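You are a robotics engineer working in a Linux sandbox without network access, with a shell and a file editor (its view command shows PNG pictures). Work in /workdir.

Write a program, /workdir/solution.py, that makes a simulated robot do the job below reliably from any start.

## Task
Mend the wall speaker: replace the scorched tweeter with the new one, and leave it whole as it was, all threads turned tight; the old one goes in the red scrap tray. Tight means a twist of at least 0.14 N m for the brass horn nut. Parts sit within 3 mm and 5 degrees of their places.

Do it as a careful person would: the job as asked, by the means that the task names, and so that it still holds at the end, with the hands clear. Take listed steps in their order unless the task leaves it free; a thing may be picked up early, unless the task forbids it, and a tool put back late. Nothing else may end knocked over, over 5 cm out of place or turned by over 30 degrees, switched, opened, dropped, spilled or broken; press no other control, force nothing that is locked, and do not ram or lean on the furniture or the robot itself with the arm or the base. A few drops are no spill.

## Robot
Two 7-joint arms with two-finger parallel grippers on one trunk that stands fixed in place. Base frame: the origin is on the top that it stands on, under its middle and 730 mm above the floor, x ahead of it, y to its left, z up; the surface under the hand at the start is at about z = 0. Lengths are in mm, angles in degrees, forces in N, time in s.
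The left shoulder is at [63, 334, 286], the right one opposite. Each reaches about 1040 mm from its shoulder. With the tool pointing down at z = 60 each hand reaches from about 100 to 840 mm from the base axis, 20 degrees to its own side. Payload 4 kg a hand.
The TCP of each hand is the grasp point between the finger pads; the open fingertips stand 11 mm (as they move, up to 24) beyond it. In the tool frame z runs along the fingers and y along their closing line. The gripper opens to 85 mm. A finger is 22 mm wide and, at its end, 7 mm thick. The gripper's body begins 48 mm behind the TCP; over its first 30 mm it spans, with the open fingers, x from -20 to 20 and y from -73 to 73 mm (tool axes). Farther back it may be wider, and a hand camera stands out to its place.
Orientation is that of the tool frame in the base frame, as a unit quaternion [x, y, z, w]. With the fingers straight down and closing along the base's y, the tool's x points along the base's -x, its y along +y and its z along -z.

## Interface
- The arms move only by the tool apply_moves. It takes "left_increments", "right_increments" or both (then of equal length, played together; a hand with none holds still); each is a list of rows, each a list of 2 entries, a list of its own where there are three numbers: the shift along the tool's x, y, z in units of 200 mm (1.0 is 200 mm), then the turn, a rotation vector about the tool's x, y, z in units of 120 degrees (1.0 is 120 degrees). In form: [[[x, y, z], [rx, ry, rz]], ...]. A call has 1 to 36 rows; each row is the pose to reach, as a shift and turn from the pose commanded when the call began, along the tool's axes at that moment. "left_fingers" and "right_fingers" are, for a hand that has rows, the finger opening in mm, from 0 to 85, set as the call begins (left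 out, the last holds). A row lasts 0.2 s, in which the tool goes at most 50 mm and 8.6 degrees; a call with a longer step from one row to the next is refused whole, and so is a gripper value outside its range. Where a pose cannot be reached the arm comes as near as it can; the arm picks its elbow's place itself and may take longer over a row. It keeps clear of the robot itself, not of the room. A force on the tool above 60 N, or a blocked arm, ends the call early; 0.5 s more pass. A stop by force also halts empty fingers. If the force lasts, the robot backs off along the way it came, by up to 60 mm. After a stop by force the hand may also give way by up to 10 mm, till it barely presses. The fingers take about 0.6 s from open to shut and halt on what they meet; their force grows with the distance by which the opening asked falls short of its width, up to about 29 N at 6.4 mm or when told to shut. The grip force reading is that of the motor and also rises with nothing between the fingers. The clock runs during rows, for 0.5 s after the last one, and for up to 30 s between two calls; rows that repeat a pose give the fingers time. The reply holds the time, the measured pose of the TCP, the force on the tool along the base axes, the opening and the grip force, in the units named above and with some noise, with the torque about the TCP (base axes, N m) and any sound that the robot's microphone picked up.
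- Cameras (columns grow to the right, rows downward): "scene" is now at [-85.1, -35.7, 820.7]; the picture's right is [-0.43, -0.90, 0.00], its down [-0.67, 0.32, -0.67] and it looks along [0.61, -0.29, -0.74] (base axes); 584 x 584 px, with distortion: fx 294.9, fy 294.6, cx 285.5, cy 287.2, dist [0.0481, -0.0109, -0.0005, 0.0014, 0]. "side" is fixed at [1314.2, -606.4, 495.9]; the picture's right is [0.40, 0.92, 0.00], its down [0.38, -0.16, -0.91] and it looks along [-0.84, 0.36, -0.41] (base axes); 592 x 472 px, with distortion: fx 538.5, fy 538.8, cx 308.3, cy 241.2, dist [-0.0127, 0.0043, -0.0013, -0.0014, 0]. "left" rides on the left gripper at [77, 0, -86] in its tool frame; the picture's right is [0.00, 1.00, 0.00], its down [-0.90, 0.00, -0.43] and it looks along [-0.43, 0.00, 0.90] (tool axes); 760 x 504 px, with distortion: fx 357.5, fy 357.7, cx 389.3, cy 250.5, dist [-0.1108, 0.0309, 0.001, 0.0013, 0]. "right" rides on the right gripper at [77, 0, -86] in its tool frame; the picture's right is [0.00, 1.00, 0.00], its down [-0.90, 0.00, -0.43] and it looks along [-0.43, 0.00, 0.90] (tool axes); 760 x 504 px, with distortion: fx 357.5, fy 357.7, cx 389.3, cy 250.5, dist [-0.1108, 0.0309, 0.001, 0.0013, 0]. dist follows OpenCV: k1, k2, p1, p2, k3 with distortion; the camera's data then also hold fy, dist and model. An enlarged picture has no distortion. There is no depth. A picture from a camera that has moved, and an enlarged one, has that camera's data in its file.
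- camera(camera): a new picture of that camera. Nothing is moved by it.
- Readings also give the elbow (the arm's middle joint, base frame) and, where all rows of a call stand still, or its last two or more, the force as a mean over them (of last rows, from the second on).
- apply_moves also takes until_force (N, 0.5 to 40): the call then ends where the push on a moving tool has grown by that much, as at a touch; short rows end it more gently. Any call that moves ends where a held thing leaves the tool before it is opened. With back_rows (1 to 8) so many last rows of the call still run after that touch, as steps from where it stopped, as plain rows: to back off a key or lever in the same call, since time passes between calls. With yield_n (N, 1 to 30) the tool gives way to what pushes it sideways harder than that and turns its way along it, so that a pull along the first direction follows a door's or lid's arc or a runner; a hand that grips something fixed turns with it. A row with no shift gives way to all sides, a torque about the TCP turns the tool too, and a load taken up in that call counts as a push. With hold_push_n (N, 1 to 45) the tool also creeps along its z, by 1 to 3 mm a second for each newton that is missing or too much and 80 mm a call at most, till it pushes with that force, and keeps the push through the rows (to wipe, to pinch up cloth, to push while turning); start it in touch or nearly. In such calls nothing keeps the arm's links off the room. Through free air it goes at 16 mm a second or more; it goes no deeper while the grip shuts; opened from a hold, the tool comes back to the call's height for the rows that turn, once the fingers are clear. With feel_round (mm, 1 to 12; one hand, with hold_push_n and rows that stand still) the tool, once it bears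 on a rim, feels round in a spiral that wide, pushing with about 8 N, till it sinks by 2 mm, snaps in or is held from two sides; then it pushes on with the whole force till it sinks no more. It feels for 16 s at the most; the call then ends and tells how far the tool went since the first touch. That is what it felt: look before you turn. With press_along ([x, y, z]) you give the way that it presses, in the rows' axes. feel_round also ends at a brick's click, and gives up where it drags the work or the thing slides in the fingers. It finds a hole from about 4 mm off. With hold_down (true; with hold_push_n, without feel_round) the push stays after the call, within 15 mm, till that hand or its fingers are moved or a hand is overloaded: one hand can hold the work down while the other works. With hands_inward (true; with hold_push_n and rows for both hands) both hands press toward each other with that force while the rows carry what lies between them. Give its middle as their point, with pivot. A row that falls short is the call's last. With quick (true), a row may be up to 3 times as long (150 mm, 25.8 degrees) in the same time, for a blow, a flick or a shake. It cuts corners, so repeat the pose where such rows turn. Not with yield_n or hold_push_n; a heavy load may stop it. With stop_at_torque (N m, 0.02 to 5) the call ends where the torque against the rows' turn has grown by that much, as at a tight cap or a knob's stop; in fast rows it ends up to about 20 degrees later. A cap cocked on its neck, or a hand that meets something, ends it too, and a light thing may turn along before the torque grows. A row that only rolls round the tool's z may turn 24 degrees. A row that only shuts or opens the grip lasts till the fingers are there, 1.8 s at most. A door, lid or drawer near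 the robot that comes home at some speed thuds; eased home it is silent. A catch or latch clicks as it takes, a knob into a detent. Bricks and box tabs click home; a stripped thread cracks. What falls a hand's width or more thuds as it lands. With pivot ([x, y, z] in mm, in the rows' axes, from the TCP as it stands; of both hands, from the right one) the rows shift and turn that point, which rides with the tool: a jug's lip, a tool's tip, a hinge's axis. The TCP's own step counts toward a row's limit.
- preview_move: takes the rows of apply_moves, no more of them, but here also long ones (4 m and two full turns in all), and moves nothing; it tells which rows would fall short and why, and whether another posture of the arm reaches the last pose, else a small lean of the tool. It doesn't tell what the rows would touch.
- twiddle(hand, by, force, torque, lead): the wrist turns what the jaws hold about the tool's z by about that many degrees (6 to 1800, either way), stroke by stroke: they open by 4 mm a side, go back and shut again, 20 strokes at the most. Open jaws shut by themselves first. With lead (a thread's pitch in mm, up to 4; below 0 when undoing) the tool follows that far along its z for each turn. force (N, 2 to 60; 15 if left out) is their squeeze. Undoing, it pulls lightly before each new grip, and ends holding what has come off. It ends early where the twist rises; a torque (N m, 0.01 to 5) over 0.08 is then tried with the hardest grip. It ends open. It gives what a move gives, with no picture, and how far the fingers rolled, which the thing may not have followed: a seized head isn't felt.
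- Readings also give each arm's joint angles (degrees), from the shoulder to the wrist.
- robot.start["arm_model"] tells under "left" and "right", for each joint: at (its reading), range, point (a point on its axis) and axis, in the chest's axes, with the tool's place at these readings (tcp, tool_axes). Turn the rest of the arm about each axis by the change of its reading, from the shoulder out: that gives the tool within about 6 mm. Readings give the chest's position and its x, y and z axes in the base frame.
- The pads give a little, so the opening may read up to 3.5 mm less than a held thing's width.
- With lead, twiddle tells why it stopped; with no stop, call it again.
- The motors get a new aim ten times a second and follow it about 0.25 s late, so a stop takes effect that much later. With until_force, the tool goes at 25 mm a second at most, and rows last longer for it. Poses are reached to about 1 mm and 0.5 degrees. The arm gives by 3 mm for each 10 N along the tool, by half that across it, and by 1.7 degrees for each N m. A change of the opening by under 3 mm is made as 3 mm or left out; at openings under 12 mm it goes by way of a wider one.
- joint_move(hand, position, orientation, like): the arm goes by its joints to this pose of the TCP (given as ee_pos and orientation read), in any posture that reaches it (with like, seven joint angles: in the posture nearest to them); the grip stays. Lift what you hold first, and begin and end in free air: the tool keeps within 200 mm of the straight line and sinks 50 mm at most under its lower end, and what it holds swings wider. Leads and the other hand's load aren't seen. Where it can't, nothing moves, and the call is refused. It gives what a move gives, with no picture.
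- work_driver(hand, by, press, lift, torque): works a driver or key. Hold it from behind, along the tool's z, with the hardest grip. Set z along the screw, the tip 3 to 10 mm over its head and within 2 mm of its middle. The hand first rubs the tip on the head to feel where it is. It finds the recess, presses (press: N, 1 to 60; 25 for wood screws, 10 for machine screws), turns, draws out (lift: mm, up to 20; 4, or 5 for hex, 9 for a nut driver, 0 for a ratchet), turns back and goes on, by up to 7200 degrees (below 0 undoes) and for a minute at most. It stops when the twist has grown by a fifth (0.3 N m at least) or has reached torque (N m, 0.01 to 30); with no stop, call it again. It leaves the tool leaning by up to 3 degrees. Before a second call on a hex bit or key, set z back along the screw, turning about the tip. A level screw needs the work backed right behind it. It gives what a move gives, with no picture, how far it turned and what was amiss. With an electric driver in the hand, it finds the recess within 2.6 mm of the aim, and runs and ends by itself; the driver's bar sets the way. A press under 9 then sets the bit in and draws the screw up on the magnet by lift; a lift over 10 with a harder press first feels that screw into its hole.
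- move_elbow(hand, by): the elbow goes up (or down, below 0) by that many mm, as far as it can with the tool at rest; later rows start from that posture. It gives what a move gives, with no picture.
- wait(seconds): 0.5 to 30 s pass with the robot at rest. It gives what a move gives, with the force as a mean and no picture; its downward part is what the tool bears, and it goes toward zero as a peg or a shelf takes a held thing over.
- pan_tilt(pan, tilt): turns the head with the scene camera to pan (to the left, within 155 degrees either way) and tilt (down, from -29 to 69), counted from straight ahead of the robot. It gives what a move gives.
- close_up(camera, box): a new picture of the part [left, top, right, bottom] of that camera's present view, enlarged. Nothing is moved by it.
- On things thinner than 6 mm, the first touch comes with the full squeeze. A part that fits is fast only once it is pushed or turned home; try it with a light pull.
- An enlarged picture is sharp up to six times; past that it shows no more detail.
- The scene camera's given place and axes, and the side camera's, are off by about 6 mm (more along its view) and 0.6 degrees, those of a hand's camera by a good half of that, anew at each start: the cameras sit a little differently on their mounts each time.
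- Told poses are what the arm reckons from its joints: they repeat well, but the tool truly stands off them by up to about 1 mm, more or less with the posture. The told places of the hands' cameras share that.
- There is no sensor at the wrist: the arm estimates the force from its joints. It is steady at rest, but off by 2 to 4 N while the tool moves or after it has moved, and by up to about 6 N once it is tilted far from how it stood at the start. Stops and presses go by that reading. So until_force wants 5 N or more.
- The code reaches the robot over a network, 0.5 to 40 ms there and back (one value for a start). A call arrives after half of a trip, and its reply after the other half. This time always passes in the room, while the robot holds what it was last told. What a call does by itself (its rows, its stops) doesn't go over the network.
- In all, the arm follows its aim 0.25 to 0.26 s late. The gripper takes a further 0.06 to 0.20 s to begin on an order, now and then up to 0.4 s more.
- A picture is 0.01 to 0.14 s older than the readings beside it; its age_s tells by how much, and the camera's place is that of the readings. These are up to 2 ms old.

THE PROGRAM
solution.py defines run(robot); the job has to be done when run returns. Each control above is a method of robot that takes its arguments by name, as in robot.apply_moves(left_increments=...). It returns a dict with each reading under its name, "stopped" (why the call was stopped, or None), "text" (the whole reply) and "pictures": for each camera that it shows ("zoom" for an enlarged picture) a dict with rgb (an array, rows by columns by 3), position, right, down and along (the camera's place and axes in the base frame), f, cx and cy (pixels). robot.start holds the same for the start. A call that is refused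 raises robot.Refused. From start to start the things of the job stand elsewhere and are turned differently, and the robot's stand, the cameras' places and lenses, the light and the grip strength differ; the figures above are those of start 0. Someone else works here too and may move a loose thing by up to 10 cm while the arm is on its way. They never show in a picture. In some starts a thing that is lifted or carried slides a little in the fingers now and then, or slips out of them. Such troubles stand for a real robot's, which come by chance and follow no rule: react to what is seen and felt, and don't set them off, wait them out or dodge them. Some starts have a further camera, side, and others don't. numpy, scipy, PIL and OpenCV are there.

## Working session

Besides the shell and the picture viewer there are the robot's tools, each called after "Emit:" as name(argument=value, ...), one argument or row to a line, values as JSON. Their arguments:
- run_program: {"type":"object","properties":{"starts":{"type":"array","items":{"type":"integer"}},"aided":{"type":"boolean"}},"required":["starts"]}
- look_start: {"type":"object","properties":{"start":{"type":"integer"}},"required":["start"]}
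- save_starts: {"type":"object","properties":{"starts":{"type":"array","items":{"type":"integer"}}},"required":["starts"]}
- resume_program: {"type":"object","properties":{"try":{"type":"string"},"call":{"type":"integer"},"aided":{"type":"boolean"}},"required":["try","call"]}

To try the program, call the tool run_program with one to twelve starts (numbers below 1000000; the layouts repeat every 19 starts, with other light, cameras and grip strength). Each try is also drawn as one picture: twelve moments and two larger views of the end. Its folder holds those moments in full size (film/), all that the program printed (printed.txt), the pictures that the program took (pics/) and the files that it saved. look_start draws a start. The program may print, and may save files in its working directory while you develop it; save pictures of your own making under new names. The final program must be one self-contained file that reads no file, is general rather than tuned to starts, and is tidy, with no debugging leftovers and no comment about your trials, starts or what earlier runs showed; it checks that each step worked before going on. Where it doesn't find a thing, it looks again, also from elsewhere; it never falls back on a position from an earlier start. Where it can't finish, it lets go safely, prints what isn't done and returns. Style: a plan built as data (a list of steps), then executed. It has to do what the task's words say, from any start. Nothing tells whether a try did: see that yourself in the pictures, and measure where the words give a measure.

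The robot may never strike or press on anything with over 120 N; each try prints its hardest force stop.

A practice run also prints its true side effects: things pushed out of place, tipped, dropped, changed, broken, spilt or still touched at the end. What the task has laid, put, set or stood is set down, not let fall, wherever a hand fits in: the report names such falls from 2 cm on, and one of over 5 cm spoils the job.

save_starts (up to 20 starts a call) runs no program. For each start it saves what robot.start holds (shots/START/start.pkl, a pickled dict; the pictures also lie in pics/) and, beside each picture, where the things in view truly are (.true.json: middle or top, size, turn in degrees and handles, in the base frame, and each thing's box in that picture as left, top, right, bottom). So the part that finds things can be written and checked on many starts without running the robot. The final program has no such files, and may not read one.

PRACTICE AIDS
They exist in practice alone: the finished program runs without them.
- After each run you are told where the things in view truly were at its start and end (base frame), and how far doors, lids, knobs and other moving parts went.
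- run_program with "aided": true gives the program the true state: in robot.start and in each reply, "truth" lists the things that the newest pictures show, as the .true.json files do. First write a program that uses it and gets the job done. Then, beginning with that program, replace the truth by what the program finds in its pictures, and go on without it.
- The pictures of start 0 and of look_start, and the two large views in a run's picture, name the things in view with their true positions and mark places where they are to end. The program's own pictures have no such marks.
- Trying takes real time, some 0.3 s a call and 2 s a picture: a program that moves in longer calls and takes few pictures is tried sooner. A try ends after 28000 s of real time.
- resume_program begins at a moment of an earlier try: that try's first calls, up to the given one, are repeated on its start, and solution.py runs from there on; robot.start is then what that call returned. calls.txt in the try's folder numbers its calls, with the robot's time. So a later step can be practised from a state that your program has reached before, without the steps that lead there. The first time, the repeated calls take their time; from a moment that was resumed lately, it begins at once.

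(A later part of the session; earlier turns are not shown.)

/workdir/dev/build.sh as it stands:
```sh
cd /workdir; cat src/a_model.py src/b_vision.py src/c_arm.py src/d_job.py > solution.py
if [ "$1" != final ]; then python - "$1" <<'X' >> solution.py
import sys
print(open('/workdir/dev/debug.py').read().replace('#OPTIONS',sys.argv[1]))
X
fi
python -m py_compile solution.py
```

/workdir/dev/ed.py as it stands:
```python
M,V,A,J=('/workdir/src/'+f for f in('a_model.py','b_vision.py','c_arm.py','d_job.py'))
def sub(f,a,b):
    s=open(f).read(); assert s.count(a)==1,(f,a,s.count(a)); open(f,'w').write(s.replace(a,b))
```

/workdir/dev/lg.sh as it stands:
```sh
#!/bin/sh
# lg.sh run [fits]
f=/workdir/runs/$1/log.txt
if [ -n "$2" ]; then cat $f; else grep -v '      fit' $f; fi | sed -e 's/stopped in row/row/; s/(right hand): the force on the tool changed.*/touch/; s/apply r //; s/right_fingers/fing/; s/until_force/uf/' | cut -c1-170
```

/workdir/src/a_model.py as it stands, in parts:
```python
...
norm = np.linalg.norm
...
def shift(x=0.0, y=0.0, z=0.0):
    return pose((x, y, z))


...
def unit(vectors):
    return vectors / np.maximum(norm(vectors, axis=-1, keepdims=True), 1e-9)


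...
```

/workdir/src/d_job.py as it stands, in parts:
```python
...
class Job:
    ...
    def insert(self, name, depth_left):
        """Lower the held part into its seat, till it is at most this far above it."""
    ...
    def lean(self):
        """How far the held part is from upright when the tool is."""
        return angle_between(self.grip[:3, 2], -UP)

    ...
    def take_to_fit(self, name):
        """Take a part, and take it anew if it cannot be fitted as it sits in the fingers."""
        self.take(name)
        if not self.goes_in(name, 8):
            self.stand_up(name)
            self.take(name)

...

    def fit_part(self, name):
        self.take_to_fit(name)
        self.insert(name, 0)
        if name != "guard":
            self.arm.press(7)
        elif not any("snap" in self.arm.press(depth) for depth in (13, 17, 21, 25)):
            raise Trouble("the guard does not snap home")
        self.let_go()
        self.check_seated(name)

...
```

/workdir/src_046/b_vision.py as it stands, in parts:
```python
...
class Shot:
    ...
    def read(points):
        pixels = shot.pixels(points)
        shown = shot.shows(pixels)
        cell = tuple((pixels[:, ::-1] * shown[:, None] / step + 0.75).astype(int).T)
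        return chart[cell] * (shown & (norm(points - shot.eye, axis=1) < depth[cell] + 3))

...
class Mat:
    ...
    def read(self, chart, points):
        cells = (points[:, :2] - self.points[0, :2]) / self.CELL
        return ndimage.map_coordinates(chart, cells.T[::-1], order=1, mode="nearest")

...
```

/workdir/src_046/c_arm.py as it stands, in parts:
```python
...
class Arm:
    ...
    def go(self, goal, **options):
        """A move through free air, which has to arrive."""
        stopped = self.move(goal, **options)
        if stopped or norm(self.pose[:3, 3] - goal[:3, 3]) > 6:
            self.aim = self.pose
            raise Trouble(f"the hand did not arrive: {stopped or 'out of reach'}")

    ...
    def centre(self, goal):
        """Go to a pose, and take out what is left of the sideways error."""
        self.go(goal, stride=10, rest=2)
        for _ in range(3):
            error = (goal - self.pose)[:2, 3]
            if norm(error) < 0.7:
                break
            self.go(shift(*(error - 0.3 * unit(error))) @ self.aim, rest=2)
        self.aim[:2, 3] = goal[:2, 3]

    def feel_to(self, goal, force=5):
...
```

```bash
cd /workdir; cp -r src src_048; sh dev/lg.sh 048_start182 f | awk '/=== step 8/{c++} c>=1' | awk '/=== step 9/{exit} 1' | cut -c1-150 | awk 'NR<=95'
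```

```text
=== step 8 call 182
> fit_part new tweeter
> approach new tweeter
> best_grasp new tweeter
      pinch 0 [-267.3 83.0 46.7 y-150.0 t20.0 0.0] 76 cpu 0.6
  c183 t683 [240.4 49.6 140.1 y-89.9 t0.4 -0.3] o66.3 F [2.3, -0.3, 0.5] q3 -13 q5 6 q7 34   
  c184 t687 [-237.7 99.5 138.0 y-149.9 t19.7 -0.4] o76.5 F [1.6, 0.7, 1.1] q3 2 q5 -8 q7 17 {'fing': 76.0}  
  c185 PIC 45 zoom 1.0
      fit new tweeter p45 [-271.6 80.1 10.0 y-60.0 t0.0 0.0] d [ 0.41 -0.37  0.  ] [0. 0. 0.] sup 1.00 164 free 110001
  c186 t689 [-257.7 87.2 73.8 y-149.8 t19.7 -0.4] o76.5 F [3.5, 0.4, 1.5] q3 2 q5 -8 q7 17   
  c187 PIC 46 zoom 1.0
      fit new tweeter p46 [-271.2 80.0 10.0 y-60.0 t0.0 0.0] d [0.24 0.29 0.  ] [0. 0. 0.] sup 0.92 177 free 110001
  c188 t690 [-258.4 86.5 72.5 y-149.9 t19.7 -0.4] o76.5 F [3.1, -0.7, 0.8] q3 2 q5 -8 q7 17   
  c189 t691 [-258.4 86.6 72.4 y-149.9 t19.7 -0.4] o76.5 F [3.2, -0.7, 0.8] q3 2 q5 -8 q7 17   
  c190 t692 [-257.9 87.9 72.8 y-149.9 t19.7 -0.4] o76.5 F [3.2, -1.3, 0.8] q3 2 q5 -8 q7 17   
  c191 t695 [-266.1 83.4 43.7 y-149.9 t19.7 -0.4] o76.5 F [2.1, -0.3, 1.1] q3 2 q5 -8 q7 17 {'uf': 6}  
  c192 PIC 47 zoom 1.0
      fit new tweeter p47 [-271.3 80.1 10.0 y-60.0 t0.0 0.0] d [-0.13 -0.03  0.  ] [0. 0. 0.] sup 0.71 132 free 110001
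> close_on new tweeter
  c193 t698 [-266.4 82.3 43.5 y-149.9 t19.8 -0.4] o51.6 F [3.1, -0.7, -0.3] q3 2 q5 -8 q7 16 {'fing': 0.0}  
  c194 PIC 48 zoom 1.5
      fit new tweeter p48 [-271.1 79.9 10.0 y-60.0 t-0.0 0.0] d [-0.47  0.06  0.  ] [0. 0. 0.] sup 0.74 118 free 110001
      fit new tweeter p48 [-268.9 79.9 10.3 y-60.1 t2.1 3.9] d [1.12 1.91 0.26] [ 3.94 -2.11 -0.  ] sup 0.68 103 free 111011
      fit new tweeter p48 [-269.2 81.1 8.2 y-60.0 t0.1 4.1] d [-0.06  2.28  5.21] [ 4.05 -0.08 -0.  ] sup 0.71 124 free 111011
      fit new tweeter p48 [-269.4 81.1 8.4 y-60.0 t0.0 3.8] d [-0.11  2.11 12.35] [ 3.76 -0.03 -0.  ] sup 0.70 118 free 111011
      fit new tweeter p48 [-269.4 81.0 8.4 y-60.1 t-0.0 3.6] d [-0.14  7.4  -1.04] [15.63  0.06  0.  ] sup 0.69 118 free 111011
      fit new tweeter p48 [-268.9 80.0 10.3 y-59.9 t2.1 4.0] d [1.1  5.5  7.59] [16.01 -2.05 -0.  ] sup 0.68 104 free 111011
      fit new tweeter p48 [-268.9 80.0 10.3 y-59.9 t2.1 4.0] d [ 1.1   4.03 14.44] [16.   -2.04 -0.  ] sup 0.68 104 free 111011
      fit new tweeter p48 [-269.1 81.1 8.2 y-59.9 t0.2 4.1] d [-0.01 -3.12 -1.26] [-7.94 -0.22 -0.  ] sup 0.69 119 free 111011
      fit new tweeter p48 [-268.5 80.0 10.2 y-60.2 t2.3 4.6] d [ 1.25 -1.24  7.59] [-7.36 -2.39 -0.  ] sup 0.69 110 free 111011
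      fit new tweeter p48 [-268.9 79.9 10.3 y-60.2 t2.2 3.9] d [ 1.15 -0.21 14.53] [-8.14 -2.25 -0.  ] sup 0.69 106 free 111011
      fit new tweeter p48 [-268.7 80.0 10.2 y-59.7 t2.1 4.3] d [ 1.03 14.15  3.4 ] [34.27 -1.99  0.  ] sup 0.69 107 free 111011
      fit new tweeter p48 [-268.9 80.0 10.3 y-59.7 t2.1 4.0] d [ 1.05 10.48  9.4 ] [33.97 -1.99  0.  ] sup 0.69 105 free 111011
      fit new tweeter p48 [-282.5 72.8 10.8 y-60.2 t0.2 -36.5] d [ 0.5  -6.62  8.27] [-6.51 -0.05  0.  ] sup 0.24 41 free 111011
      fit new tweeter p48 [-269.2 81.1 8.2 y-59.8 t0.1 4.1] d [ -0.   -10.76   1.61] [-25.93  -0.23  -0.  ] sup 0.72 126 free 111011
      fit new tweeter p48 [-269.1 81.2 8.1 y-59.8 t0.2 4.3] d [-0.01 -7.23  7.52] [-25.72  -0.24   0.  ] sup 0.74 130 free 111011
      fit new tweeter p48 [-258.0 86.6 9.9 y-59.9 t0.2 45.6] d [0.83 7.83 9.07] [15.59 -0.28 -0.  ] sup 0.29 46 free 111011
     grip [-6.19  0.34 33.56] lean 19.9 seen [-7.11  0.46 35.21]
  c195 t702 [-266.6 82.6 56.1 y-149.9 t19.8 -0.4] o51.6 F [2.3, -0.7, -1.2] q3 2 q5 -8 q7 16 {'uf': 25}  
> insert new tweeter
  c196 t704 [-267.0 83.7 127.4 y-149.9 t19.8 -0.4] o51.6 F [2.5, -0.8, -1.0] q3 2 q5 -8 q7 15   
  c197 t707 [0.9 7.0 128.9 y-90.1 t20.0 -0.7] o51.6 F [2.5, -1.7, -3.1] q3 -21 q5 -4 q7 65   
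  c198 t708 [0.8 7.1 124.4 y-90.1 t20.1 -0.8] o51.6 F [2.3, -0.8, -2.4] q3 -21 q5 -4 q7 65   
  c199 PIC 49 zoom 1.0
      fit speaker p49 [-0.1 0.5 10.0 y-0.0 t0.0 0.0] d [-0.1   0.46  0.  ] [ 0.    0.   -0.01] sup 1.00 205 free 110001
> check_grip
  c200 PIC 50 zoom 1.5
     grip [-6.19  0.34 33.56] lean 19.9 seen [-7.11  0.46 35.21]
  c201 t710 [1.0 6.4 108.0 y-90.1 t20.1 -0.8] o51.6 F [2.8, 0.6, -1.5] q3 -21 q5 -3 q7 66   
  c202 t711 [-0.0 6.0 107.4 y-90.1 t20.1 -0.8] o51.6 F [3.0, 0.0, -1.9] q3 -21 q5 -3 q7 66   
  c203 t713 [-0.2 6.5 92.8 y-90.1 t20.1 -0.7] o51.6 F [2.0, -0.9, 0.7] q3 -21 q5 -3 q7 66 {'uf': 5} STOP row 9 touch
  c204 t714 [-0.4 6.1 92.7 y-90.1 t20.1 -0.3] o51.6 F [1.9, -2.0, 0.9] q3 -21 q5 -3 q7 66 {'uf': 5} STOP row 3 touch
> check_grip
  c205 PIC 51 zoom 1.5
     grip [-6.19  0.34 33.56] lean 19.9 seen [-7.11  0.46 35.21]
  c206 t716 [0.0 6.7 111.2 y-89.8 t19.9 -0.6] o51.6 F [2.0, -0.6, -0.9] q3 -21 q5 -3 q7 66   
  c207 PIC 52 zoom 1.0
      fit speaker p52 [0.1 0.1 10.0 y-0.0 t0.0 0.0] d [0.11 0.14 0.  ] [ 0.    0.   -0.03] sup 0.99 183 free 110001
> check_grip
  c208 PIC 53 zoom 1.5
     grip [-6.19  0.34 33.56] lean 19.9 seen [-7.11  0.46 35.21]
  c209 t717 [0.5 6.3 108.8 y-89.7 t20.0 -0.4] o51.6 F [2.9, -0.5, -1.2] q3 -21 q5 -3 q7 66   
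  c210 t718 [0.9 5.1 108.5 y-89.8 t19.9 -0.6] o51.6 F [2.3, -1.0, -1.1] q3 -21 q5 -3 q7 66   
  c211 t720 [-0.4 5.7 108.6 y-89.8 t19.9 -0.6] o51.6 F [1.8, -0.4, -1.0] q3 -21 q5 -3 q7 66   
  c212 t722 [-0.8 5.3 92.5 y-89.5 t19.9 -0.2] o51.6 F [2.0, -1.0, 0.1] q3 -21 q5 -3 q7 66 {'uf': 5} STOP row 10 touch
  c213 t723 [-0.3 5.5 92.6 y-89.7 t19.7 -0.4] o51.6 F [1.8, -0.6, 0.2] q3 -21 q5 -3 q7 66 {'uf': 5} STOP row 3 touch
> check_grip
  c214 PIC 54 zoom 1.5
     grip [-6.19  0.34 33.56] lean 19.9 seen [-7.11  0.46 35.21]
  c215 t725 [-0.1 5.4 111.3 y-89.9 t19.5 -0.9] o51.6 F [1.6, -1.3, -1.7] q3 -21 q5 -3 q7 65   
  c216 PIC 55 zoom 1.0
      fit speaker p55 [0.1 -0.2 10.0 y0.0 t0.0 0.0] d [ 0.09 -0.17  0.  ] [0.   0.   0.02] sup 0.99 182 free 110001
> check_grip
  c217 PIC 56 zoom 1.5
     grip [-6.19  0.34 33.56] lean 19.9 seen [-7.11  0.46 35.21]
  c218 t726 [-0.1 6.7 108.5 y-90.0 t19.9 -1.0] o51.6 F [2.8, 0.9, -1.8] q3 -21 q5 -3 q7 66   
  c219 t729 [0.4 6.5 92.6 y-89.8 t19.8 -0.6] o51.6 F [1.3, -0.8, -0.1] q3 -21 q5 -3 q7 66 {'uf': 5} STOP row 10 touch
  c220 t730 [0.0 6.5 92.4 y-89.7 t20.0 -0.3] o51.6 F [1.6, -0.9, -0.7] q3 -21 q5 -3 q7 66 {'uf': 5} STOP row 3 touch
> check_grip
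  c221 PIC 57 zoom 1.5
     grip [-6.19  0.34 33.56] lean 19.9 seen [-7.11  0.46 35.21]
  c222 t732 [-0.2 6.4 111.6 y-89.9 t19.8 -0.8] o51.6 F [1.5, -0.6, -2.3] q3 -21 q5 -3 q7 65   
  c223 PIC 58 zoom 1.0
      fit speaker p58 [-0.0 0.3 10.0 y-0.0 t0.0 0.0] d [-0.02  0.26 -0.  ] [ 0.    0.   -0.04] sup 0.99 183 free 110001
> check_grip
  c224 PIC 59 zoom 1.5
     grip [-6.19  0.34 33.56] lean 19.9 seen [-7.11  0.46 35.21]
  c225 t733 [-0.1 4.8 108.5 y-90.3 t19.7 -0.9] o51.6 F [3.2, -0.8, -0.3] q3 -21 q5 -3 q7 65   
  c226 t735 [0.5 4.5 92.6 y-90.2 t19.7 -0.5] o51.6 F [1.9, 0.0, 0.4] q3 -21 q5 -3 q7 65 {'uf': 5} STOP row 10 touch
  c227 t736 [-0.1 4.4 92.6 y-90.0 t19.7 -0.5] o51.6 F [1.0, -0.1, 1.1] q3 -21 q5 -3 q7 65 {'uf': 5} STOP row 3 touch
> check_grip
  c228 PIC 60 zoom 1.5
     grip [-6.19  0.34 33.56] lean 19.9 seen [-7.11  0.46 35.21]
  c229 t738 [-0.1 4.2 111.4 y-90.2 t19.6 -0.9] o51.6 F [3.0, -0.7, -2.3] q3 -21 q5 -3 q7 65   
  c230 PIC 61 zoom 1.0
```

```bash
cd /workdir; for r in runs/047_start* runs/048_start*; do n=$(basename $r); echo -n "$n: "; sh dev/lg.sh $n | awk '/=== step 8/{c++} c>=1' | awk '/=== step 9/{exit} 1' | awk '/pinch/&&!p{p=1; printf "%s | ", $0} /fing.: 0.0/&&!q{q=1; printf "%s %s %s %s | ", $3,$4,$5,$7} /grip \[/&&!g{g=1; printf "%s | ", $0} /STOP/{s++} END{print "stops", s}' | sed 's/  */ /g; s/cpu [0-9.]*//' | cut -c1-200; done
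```

```text
047_start164:  pinch 0 [-246.6 -12.1 46.3 y-0.0 t-15.0 0.0] 76  | [-246.4 -13.0 46.0 t-15.0 | grip [ 5.7 0.16 35.69] lean 15.0 seen [ 6.53 0.19 35.05] | stops 2
047_start165:  pinch 0 [-303.1 -88.9 47.1 y-150.0 t30.0 0.0] 76  | [-303.4 -88.6 46.1 t29.8 | grip [-13.09 0.06 34.1 ] lean 29.9 seen [-13.27 0.06 33.76] | stops 7
047_start166:  pinch 0 [-308.1 -68.8 47.1 y-135.0 t30.0 0.0] 76  | [-307.2 -70.1 46.9 t29.8 | grip [-13.24 0.29 35.2 ] lean 29.8 seen [-13.28 0.25 34.63] | stops 2
047_start168:  pinch 0 [-314.4 78.0 46.7 y-150.0 t20.0 0.0] 76  | [-314.5 79.3 48.9 t20.2 | grip [-9.54 -0.18 37.9 ] lean 20.3 seen [-12. -0.16 37.21] | stops 3
047_start169:  pinch 0 [-250.9 -109.1 47.0 y-135.0 t35.0 0.0] 76  | [-250.5 -109.6 48.4 t35.1 | grip [-16.46 0.13 35.38] lean 35.0 seen [-16.56 0.2 35.15] | stops 2
047_start170:  pinch 0 [-329.3 42.3 47.0 y-150.0 t25.0 0.0] 76  | [-328.6 41.8 45.1 t24.7 | grip [-9.39 0.02 34.52] lean 24.8 seen [-9.62 0.03 34.41] | stops 7
047_start171:  pinch 0 [-117.8 -143.0 46.8 y-105.0 t10.0 0.0] 76  | [-118.2 -142.5 46.0 t9.6 | grip [-3.05 -0.02 35.9 ] lean 9.7 seen [-3. 0.24 36. ] | stops 2
047_start172: stops 
047_start173:  pinch 0 [-379.5 -28.2 46.7 y-150.0 t40.0 0.0] 76  | [-379.2 -28.4 46.9 t39.8 | grip [-17.82 0.13 33.17] lean 39.9 seen [-18.12 0.07 33.2 ] | stops 1
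047_start174:  pinch 0 [-242.1 33.0 46.8 y-180.0 t10.0 0.0] 76  | [-239.0 83.9 46.5 t-15.1 | grip [ 6.34 0.13 35.97] lean 15.1 seen [ 6.76 0.12 35.71] | stops 2
047_start175:  pinch 0 [-280.0 -85.8 47.1 y-135.0 t30.0 0.0] 76  | [-279.8 -85.2 48.5 t30.1 | grip [-13.91 -0.14 36.36] lean 30.0 seen [-13.9 -0.3 36. ] | stops 2
048_start176:  pinch 0 [-53.3 -144.4 47.9 y-90.0 t5.0 0.0] 76  | [-53.4 -143.2 47.3 t4.8 | grip [-0.73 0.24 37.17] lean 4.8 seen [-0.59 0.26 37.09] | stops 2
048_start177:  pinch 0 [-323.9 -105.7 46.7 y-135.0 t40.0 0.0] 76  | [-238.9 -121.0 47.4 t25.1 | grip [-10.88 -0.07 36.3 ] lean 25.1 seen [-10.92 -0.07 36.52] | stops 2
048_start178:  pinch 0 [-324.7 -103.6 46.7 y-135.0 t40.0 0.0] 76  | [-324.5 -105.3 46.9 t40.0 | grip [-17.32 -0. 33.59] lean 39.9 seen [-17.26 -0. 33.52] | stops 2
048_start179:  pinch 0 [-291.5 64.2 46.7 y-135.0 t20.0 0.0] 76  | [-291.5 64.9 48.3 t20.2 | grip [-8.46 0.11 37.57] lean 20.2 seen [-8.4 0.08 37.45] | stops 2
048_start180:  pinch 0 [-329.2 25.4 47.0 y-150.0 t25.0 0.0] 76  | [-328.3 25.7 48.6 t25.0 | grip [-11.73 -0.2 36.74] lean 25.2 seen [-12.09 -0.19 37.29] | stops 2
048_start181:  pinch 0 [-313.6 7.2 47.0 y-135.0 t25.0 0.0] 76  | [-313.2 6.2 49.9 t25.2 | grip [-12.28 -0.11 38.16] lean 25.1 seen [-12.15 -0.13 38.04] | stops 2
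048_start182:  pinch 0 [-267.3 83.0 46.7 y-150.0 t20.0 0.0] 76  | [-266.4 82.3 43.5 t19.8 | grip [-6.19 0.34 33.56] lean 19.9 seen [-7.11 0.46 35.21] | stops 29
048_start183:  pinch 0 [-246.6 -11.8 46.3 y-180.0 t15.0 0.0] 76  | [-245.7 -11.7 46.4 t14.9 | grip [-5.37 0.16 36.38] lean 15.0 seen [-5.32 0.16 36.16] | stops 2
048_start184:  pinch 0 [-302.3 -89.0 47.1 y-150.0 t30.0 0.0] 76  | [-303.0 -89.1 50.0 t30.0 | grip [-14.94 -0.01 37.5 ] lean 30.0 seen [-14.81 -0.01 37.37] | stops 2
048_start185:  pinch 0 [-307.3 -69.9 47.1 y-150.0 t30.0 0.0] 76  | [-306.8 -71.0 46.5 t30.0 | grip [-13.51 0.2 34.62] lean 30.0 seen [-13.38 0.2 34.53] | stops 2
048_start186:  pinch 0 [-368.1 9.8 47.0 y-150.0 t35.0 0.0] 76  | [-367.5 11.0 48.6 t35.1 | grip [-15.87 -0.03 35.78] lean 35.2 seen [-15.69 -0.02 35.59] | stops 3
048_start187:  pinch 0 [-312.6 77.9 46.7 y-150.0 t20.0 0.0] 76  | [-313.6 77.6 44.7 t19.6 | grip [-6.86 0.14 34.57] lean 19.6 seen [-6.55 0.16 34.17] | stops 25
```

```bash
cd /workdir; sh dev/lg.sh 048_start187 | awk '/=== step 8/{c++} c>=1' | awk '/=== step 9/{exit} 1' | cut -c1-130 | awk 'NR<=32 || NR>=125' | grep -v PIC | head -90
```

```text
=== step 8 call 184
> fit_part new tweeter
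> approach new tweeter
> best_grasp new tweeter
      pinch 0 [-312.6 77.9 46.7 y-150.0 t20.0 0.0] 76 cpu 0.2
  c185 t683 [241.6 46.4 139.8 y-89.7 t-0.3 0.2] o66.2 F [-0.6, -2.0, -0.8] q3 -15 q5 8 q7 25   
  c186 t687 [-283.1 98.0 139.2 y-150.3 t19.7 -0.1] o76.3 F [-1.0, 1.6, -0.5] q3 0 q5 -6 q7 15 {'fing': 76.0}  
  c188 t689 [-303.0 85.2 74.3 y-150.3 t19.7 -0.1] o76.3 F [-0.5, 0.7, -0.7] q3 0 q5 -6 q7 15   
  c190 t690 [-303.9 85.7 73.5 y-150.3 t19.7 -0.1] o76.3 F [-0.2, 1.1, -0.6] q3 0 q5 -6 q7 15   
  c191 t691 [-305.5 82.8 73.1 y-150.2 t19.8 0.0] o76.3 F [-0.5, 0.1, -1.1] q3 0 q5 -6 q7 15   
  c192 t692 [-305.4 82.9 73.0 y-150.3 t19.7 -0.1] o76.3 F [-0.7, 0.2, -1.0] q3 0 q5 -6 q7 15   
  c193 t695 [-313.6 78.1 44.3 y-150.3 t19.7 -0.1] o76.3 F [0.9, 0.5, -0.1] q3 0 q5 -6 q7 15 {'uf': 6}  
> close_on new tweeter
  c195 t697 [-313.6 77.6 44.7 y-150.1 t19.6 0.1] o51.5 F [1.1, 0.5, -0.5] q3 1 q5 -6 q7 15 {'fing': 0.0}  
     grip [-6.86  0.14 34.57] lean 19.6 seen [-6.55  0.16 34.17]
  c197 t699 [-313.6 77.9 56.9 y-150.2 t19.6 0.0] o51.5 F [0.3, -0.4, -2.8] q3 1 q5 -6 q7 14 {'uf': 25}  
> insert new tweeter
  c198 t701 [-313.5 77.6 128.4 y-150.2 t19.6 0.0] o51.5 F [-0.2, 0.8, -3.7] q3 1 q5 -5 q7 14   
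  c199 t705 [-0.7 3.6 129.2 y-90.3 t19.6 -0.4] o51.5 F [-0.5, -1.7, -1.4] q3 -24 q5 -2 q7 60   
  c200 t706 [-0.6 3.4 126.7 y-90.4 t19.5 -0.3] o51.5 F [-0.3, -1.4, -1.5] q3 -24 q5 -1 q7 60   
> check_grip
     grip [-6.86  0.14 34.57] lean 19.6 seen [-6.55  0.16 34.17]
  c203 t708 [-0.1 4.5 108.7 y-90.4 t19.5 -0.3] o51.5 F [-0.4, -0.2, -2.1] q3 -24 q5 -1 q7 61   
  c204 t709 [-0.1 4.5 108.7 y-90.4 t19.5 -0.3] o51.5 F [-0.5, -0.3, -2.2] q3 -24 q5 -1 q7 61   
  c205 t710 [-0.1 4.5 108.7 y-90.4 t19.5 -0.3] o51.5 F [-0.5, -0.2, -2.0] q3 -24 q5 -1 q7 61   
  c206 t711 [-0.1 5.4 108.6 y-90.4 t19.5 -0.3] o51.5 F [-0.5, 0.2, -2.7] q3 -24 q5 -1 q7 61   
  c267 t770 [0.3 6.1 93.0 y-89.8 t19.9 0.3] o51.5 F [2.4, -1.9, -0.6] q3 -24 q5 0 q7 61 {'uf': 5} STOP row 10 touch
  c268 t771 [0.3 6.1 93.0 y-90.0 t19.9 0.3] o51.5 F [2.9, -1.7, -0.7] q3 -24 q5 0 q7 61 {'uf': 5} STOP row 4 touch
> check_grip
     grip [-6.86  0.14 34.57] lean 19.6 seen [-6.55  0.16 34.17]
  c270 t773 [1.6 6.6 113.2 y-90.2 t19.7 -0.0] o51.5 F [-0.2, -0.9, -2.9] q3 -24 q5 -1 q7 60   
> check_grip
     grip [-6.86  0.14 34.57] lean 19.6 seen [-6.55  0.16 34.17]
  c273 t774 [-0.0 4.0 110.4 y-90.5 t19.0 -0.5] o51.5 F [-0.2, -0.5, -2.1] q3 -24 q5 0 q7 60   
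  c274 t775 [-1.1 3.9 110.2 y-90.5 t19.0 -0.5] o51.5 F [-0.5, -0.6, -2.1] q3 -24 q5 0 q7 60   
  c275 t777 [-1.5 4.1 103.0 y-90.5 t19.0 -0.6] o51.5 F [-1.6, -1.6, -0.1] q3 -24 q5 0 q7 60 {'uf': 5} STOP row 5 touch
  c276 t778 [-1.3 4.1 103.0 y-90.3 t19.5 -0.5] o51.5 F [0.3, -1.3, -2.7] q3 -24 q5 0 q7 61 {'uf': 5} STOP row 3 touch
> check_grip
     grip [-6.86  0.14 34.57] lean 19.6 seen [-6.55  0.16 34.17]
  c278 t779 [-1.3 3.9 112.7 y-90.3 t19.6 -0.4] o51.5 F [-0.5, -0.8, -3.2] q3 -24 q5 -1 q7 60   
!  insert Trouble('the new tweeter does not go in')
!  fit_part Trouble('the new tweeter does not go in')
> recover new tweeter
  c279 t781 wait r [-1.2 3.9 112.7 y-90.3 t19.6 -0.4] o51.5 F [-0.5, -0.8, -3.3] q3 -24 q5 -1 q7 60 {'seconds': 1}  
> free_spot new tweeter
      [138.7 -29.3 10.0 y60.0 t0.0 0.0] tool [134.3 -26.6 44.9 y-30.2 t19.6 -0.1] cpu 0.8
> put
  c280 t783 [-1.3 3.9 130.1 y-90.3 t19.6 -0.4] o51.5 F [0.0, 0.5, -1.9] q3 -25 q5 -1 q7 60   
  c281 t785 [133.8 -26.8 129.2 y-30.1 t19.5 -0.3] o51.5 F [-0.2, -3.2, -1.8] q3 -41 q5 10 q7 96   
  c282 t787 [134.0 -26.2 66.4 y-30.3 t19.4 -0.3] o51.5 F [-1.1, -2.5, -0.1] q3 -38 q5 13 q7 96   
> check_grip
     grip [-6.86  0.14 34.57] lean 19.6 seen [-6.55  0.16 34.17]
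  c284 t788 [134.1 -26.4 59.6 y-30.2 t19.6 -0.3] o51.5 F [-0.9, -2.4, -1.1] q3 -38 q5 13 q7 96   
  c285 t790 [134.2 -26.0 45.0 y-30.3 t19.4 -0.3] o51.5 F [-0.5, -2.0, 2.0] q3 -37 q5 14 q7 96 {'uf': 5} STOP row 8 touch
  c286 t791 [134.2 -26.2 45.0 y-30.1 t19.4 -0.3] o51.5 F [-0.3, -1.9, 1.7] q3 -37 q5 14 q7 96 {'uf': 5} STOP row 3 touch
> let_go
  c287 t792 [134.1 -26.1 45.0 y-30.1 t19.4 -0.3] o65.5 F [0.1, -1.6, 1.6] q3 -37 q5 14 q7 96 {'fing': 66.0}  
  c288 t793 [125.1 -21.0 73.4 y-30.1 t19.4 -0.3] o65.5 F [-0.5, -0.3, -0.1] q3 -39 q5 13 q7 97   
  c289 t795 [112.5 -13.9 115.9 y-30.2 t19.4 -0.1] o65.5 F [-0.9, -1.0, -1.2] q3 -40 q5 12 q7 99   
=== step 8 call 290
> fit_part new tweeter
> approach new tweeter
> best_grasp new tweeter
      pinch 0 [138.6 -28.9 48.0 y-90.0 t-0.0 0.0] 76 cpu 0.1
  c291 t796 [112.3 -13.3 209.9 y-30.2 t19.4 -0.1] o65.5 F [-0.1, -2.3, 0.0] q3 -43 q5 8 q7 98   
  c292 t800 joint r [138.5 -29.0 210.6 y-90.2 t-0.0 -0.3] o65.5 F [-0.2, -1.3, -1.1] q3 0 q5 0 q7 39   
  c293 t801 [138.3 -28.6 148.0 y-90.2 t-0.0 -0.3] o76.7 F [-0.7, -0.7, 0.5] q3 -1 q5 0 q7 39 {'fing': 76.0}  
  c295 t803 [138.9 -28.7 80.0 y-90.2 t-0.0 -0.3] o76.7 F [0.1, -0.9, 0.2] q3 -1 q5 0 q7 39   
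  c297 t804 [139.1 -28.7 78.0 y-90.2 t-0.0 -0.3] o76.7 F [0.1, -1.0, 0.6] q3 -1 q5 0 q7 39   
  c298 t807 [138.9 -28.7 48.0 y-90.2 t-0.0 -0.3] o76.7 F [-0.2, -1.4, 0.6] q3 -1 q5 0 q7 39 {'uf': 6}  
> close_on new tweeter
  c300 t809 [138.5 -28.6 48.4 y-90.2 t-0.0 -0.3] o51.1 F [-0.1, -1.6, 0.4] q3 -1 q5 0 q7 39 {'fing': 0.0}  
     grip [-0.38  0.17 38.6 ] lean 0.3 seen [-0.08  0.16 38.1 ]
  c302 t811 [139.2 -28.1 59.8 y-90.2 t0.0 -0.1] o51.1 F [0.1, -1.6, -2.8] q3 -1 q5 0 q7 39 {'uf': 25}  
> insert new tweeter
  c303 t813 [138.9 -27.8 130.4 y-90.2 t0.0 -0.1] o51.1 F [0.2, -0.4, -2.3] q3 -1 q5 0 q7 39   
  c304 t815 [0.4 -0.5 130.9 y-90.2 t0.0 -0.1] o51.1 F [-0.5, -0.6, -1.9] q3 -1 q5 1 q7 51   
> check_grip
     grip [-0.38  0.17 38.6 ] lean 0.3 seen [-0.08  0.16 38.1 ]
  c307 t817 [-0.7 0.3 113.8 y-90.2 t0.0 -0.1] o51.1 F [-0.5, 0.2, -1.4] q3 -1 q5 1 q7 51   
  c308 t818 [0.4 -0.9 113.5 y-90.2 t0.0 -0.1] o51.1 F [-1.0, -0.4, -1.7] q3 -1 q5 1 q7 51   
  c309 t821 [0.3 -0.6 92.2 y-90.2 t0.1 -0.2] o51.1 F [-0.9, 0.2, 0.7] q3 -1 q5 1 q7 51 {'uf': 5} STOP row 10 touch
  c310 t822 [0.3 -0.6 92.2 y-90.2 t-0.0 -0.3] o51.1 F [-0.8, 0.2, 0.9] q3 -1 q5 1 q7 51 {'uf': 5} STOP row 2 touch
  c311 t824 [0.3 -0.6 92.2 y-90.2 t0.1 -0.2] o51.1 F [-0.9, 0.1, 1.0] q3 -1 q5 1 q7 51   
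> let_go
  c312 t825 [0.3 -0.6 92.2 y-90.2 t0.1 -0.2] o65.2 F [-0.7, 0.3, 0.5] q3 -1 q5 1 q7 51 {'fing': 65.0}  
  c313 t827 [0.2 -0.4 122.2 y-90.2 t0.0 -0.1] o65.2 F [0.2, -0.1, 0.0] q3 -1 q5 1 q7 51   
  c314 t828 [0.2 -0.4 167.3 y-90.2 t0.0 -0.1] o65.2 F [-1.3, -0.1, -0.3] q3 -1 q5 1 q7 51   
> check_seated new tweeter
  c315 t829 [0.1 0.4 169.2 y-89.7 t0.1 -0.2] o65.2 F [-1.0, -0.3, -1.5] q3 -2 q5 1 q7 52   
```

```bash
cd /workdir; python - <<'X'
exec(open('dev/ed.py').read())
sub(A,'''        """Go to a pose, and take out what is left of the sideways error."""
        self.go(goal, stride=10, rest=2)
        for _ in range(3):
            error = (goal - self.pose)[:2, 3]
            if norm(error) < 0.7:
                break
            self.go(shift(*(error - 0.3 * unit(error))) @ self.aim, rest=2)
        self.aim[:2, 3] = goal[:2, 3]
''','''        """Go to a pose, and take out what is left of the error, most of all sideways."""
        self.go(goal, stride=10, rest=2)
        for _ in range(3):
            error = (goal - self.pose)[:3, 3]
            if norm(error * (1, 1, 0.5)) < 0.7:
                break
            self.go(shift(*(error - 0.3 * unit(error))) @ self.aim, rest=2)
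        self.aim[:3, 3] = goal[:3, 3]
''')
sub(J,'''    def fit_part(self, name):
        self.take_to_fit(name)
        self.insert(name, 0)
''','''    def fit_part(self, name):
        """Seat a part; slanted fingers meet the speaker just before it is home."""
        self.take_to_fit(name)
        self.insert(name, 4 if self.lean() > 8 else 0)
''')
X
sh dev/build.sh "DROP=0.012; SEED=5; MAXDROP=3; DROPSTEPS=range(2,14)"
```

```text
(no output)
```

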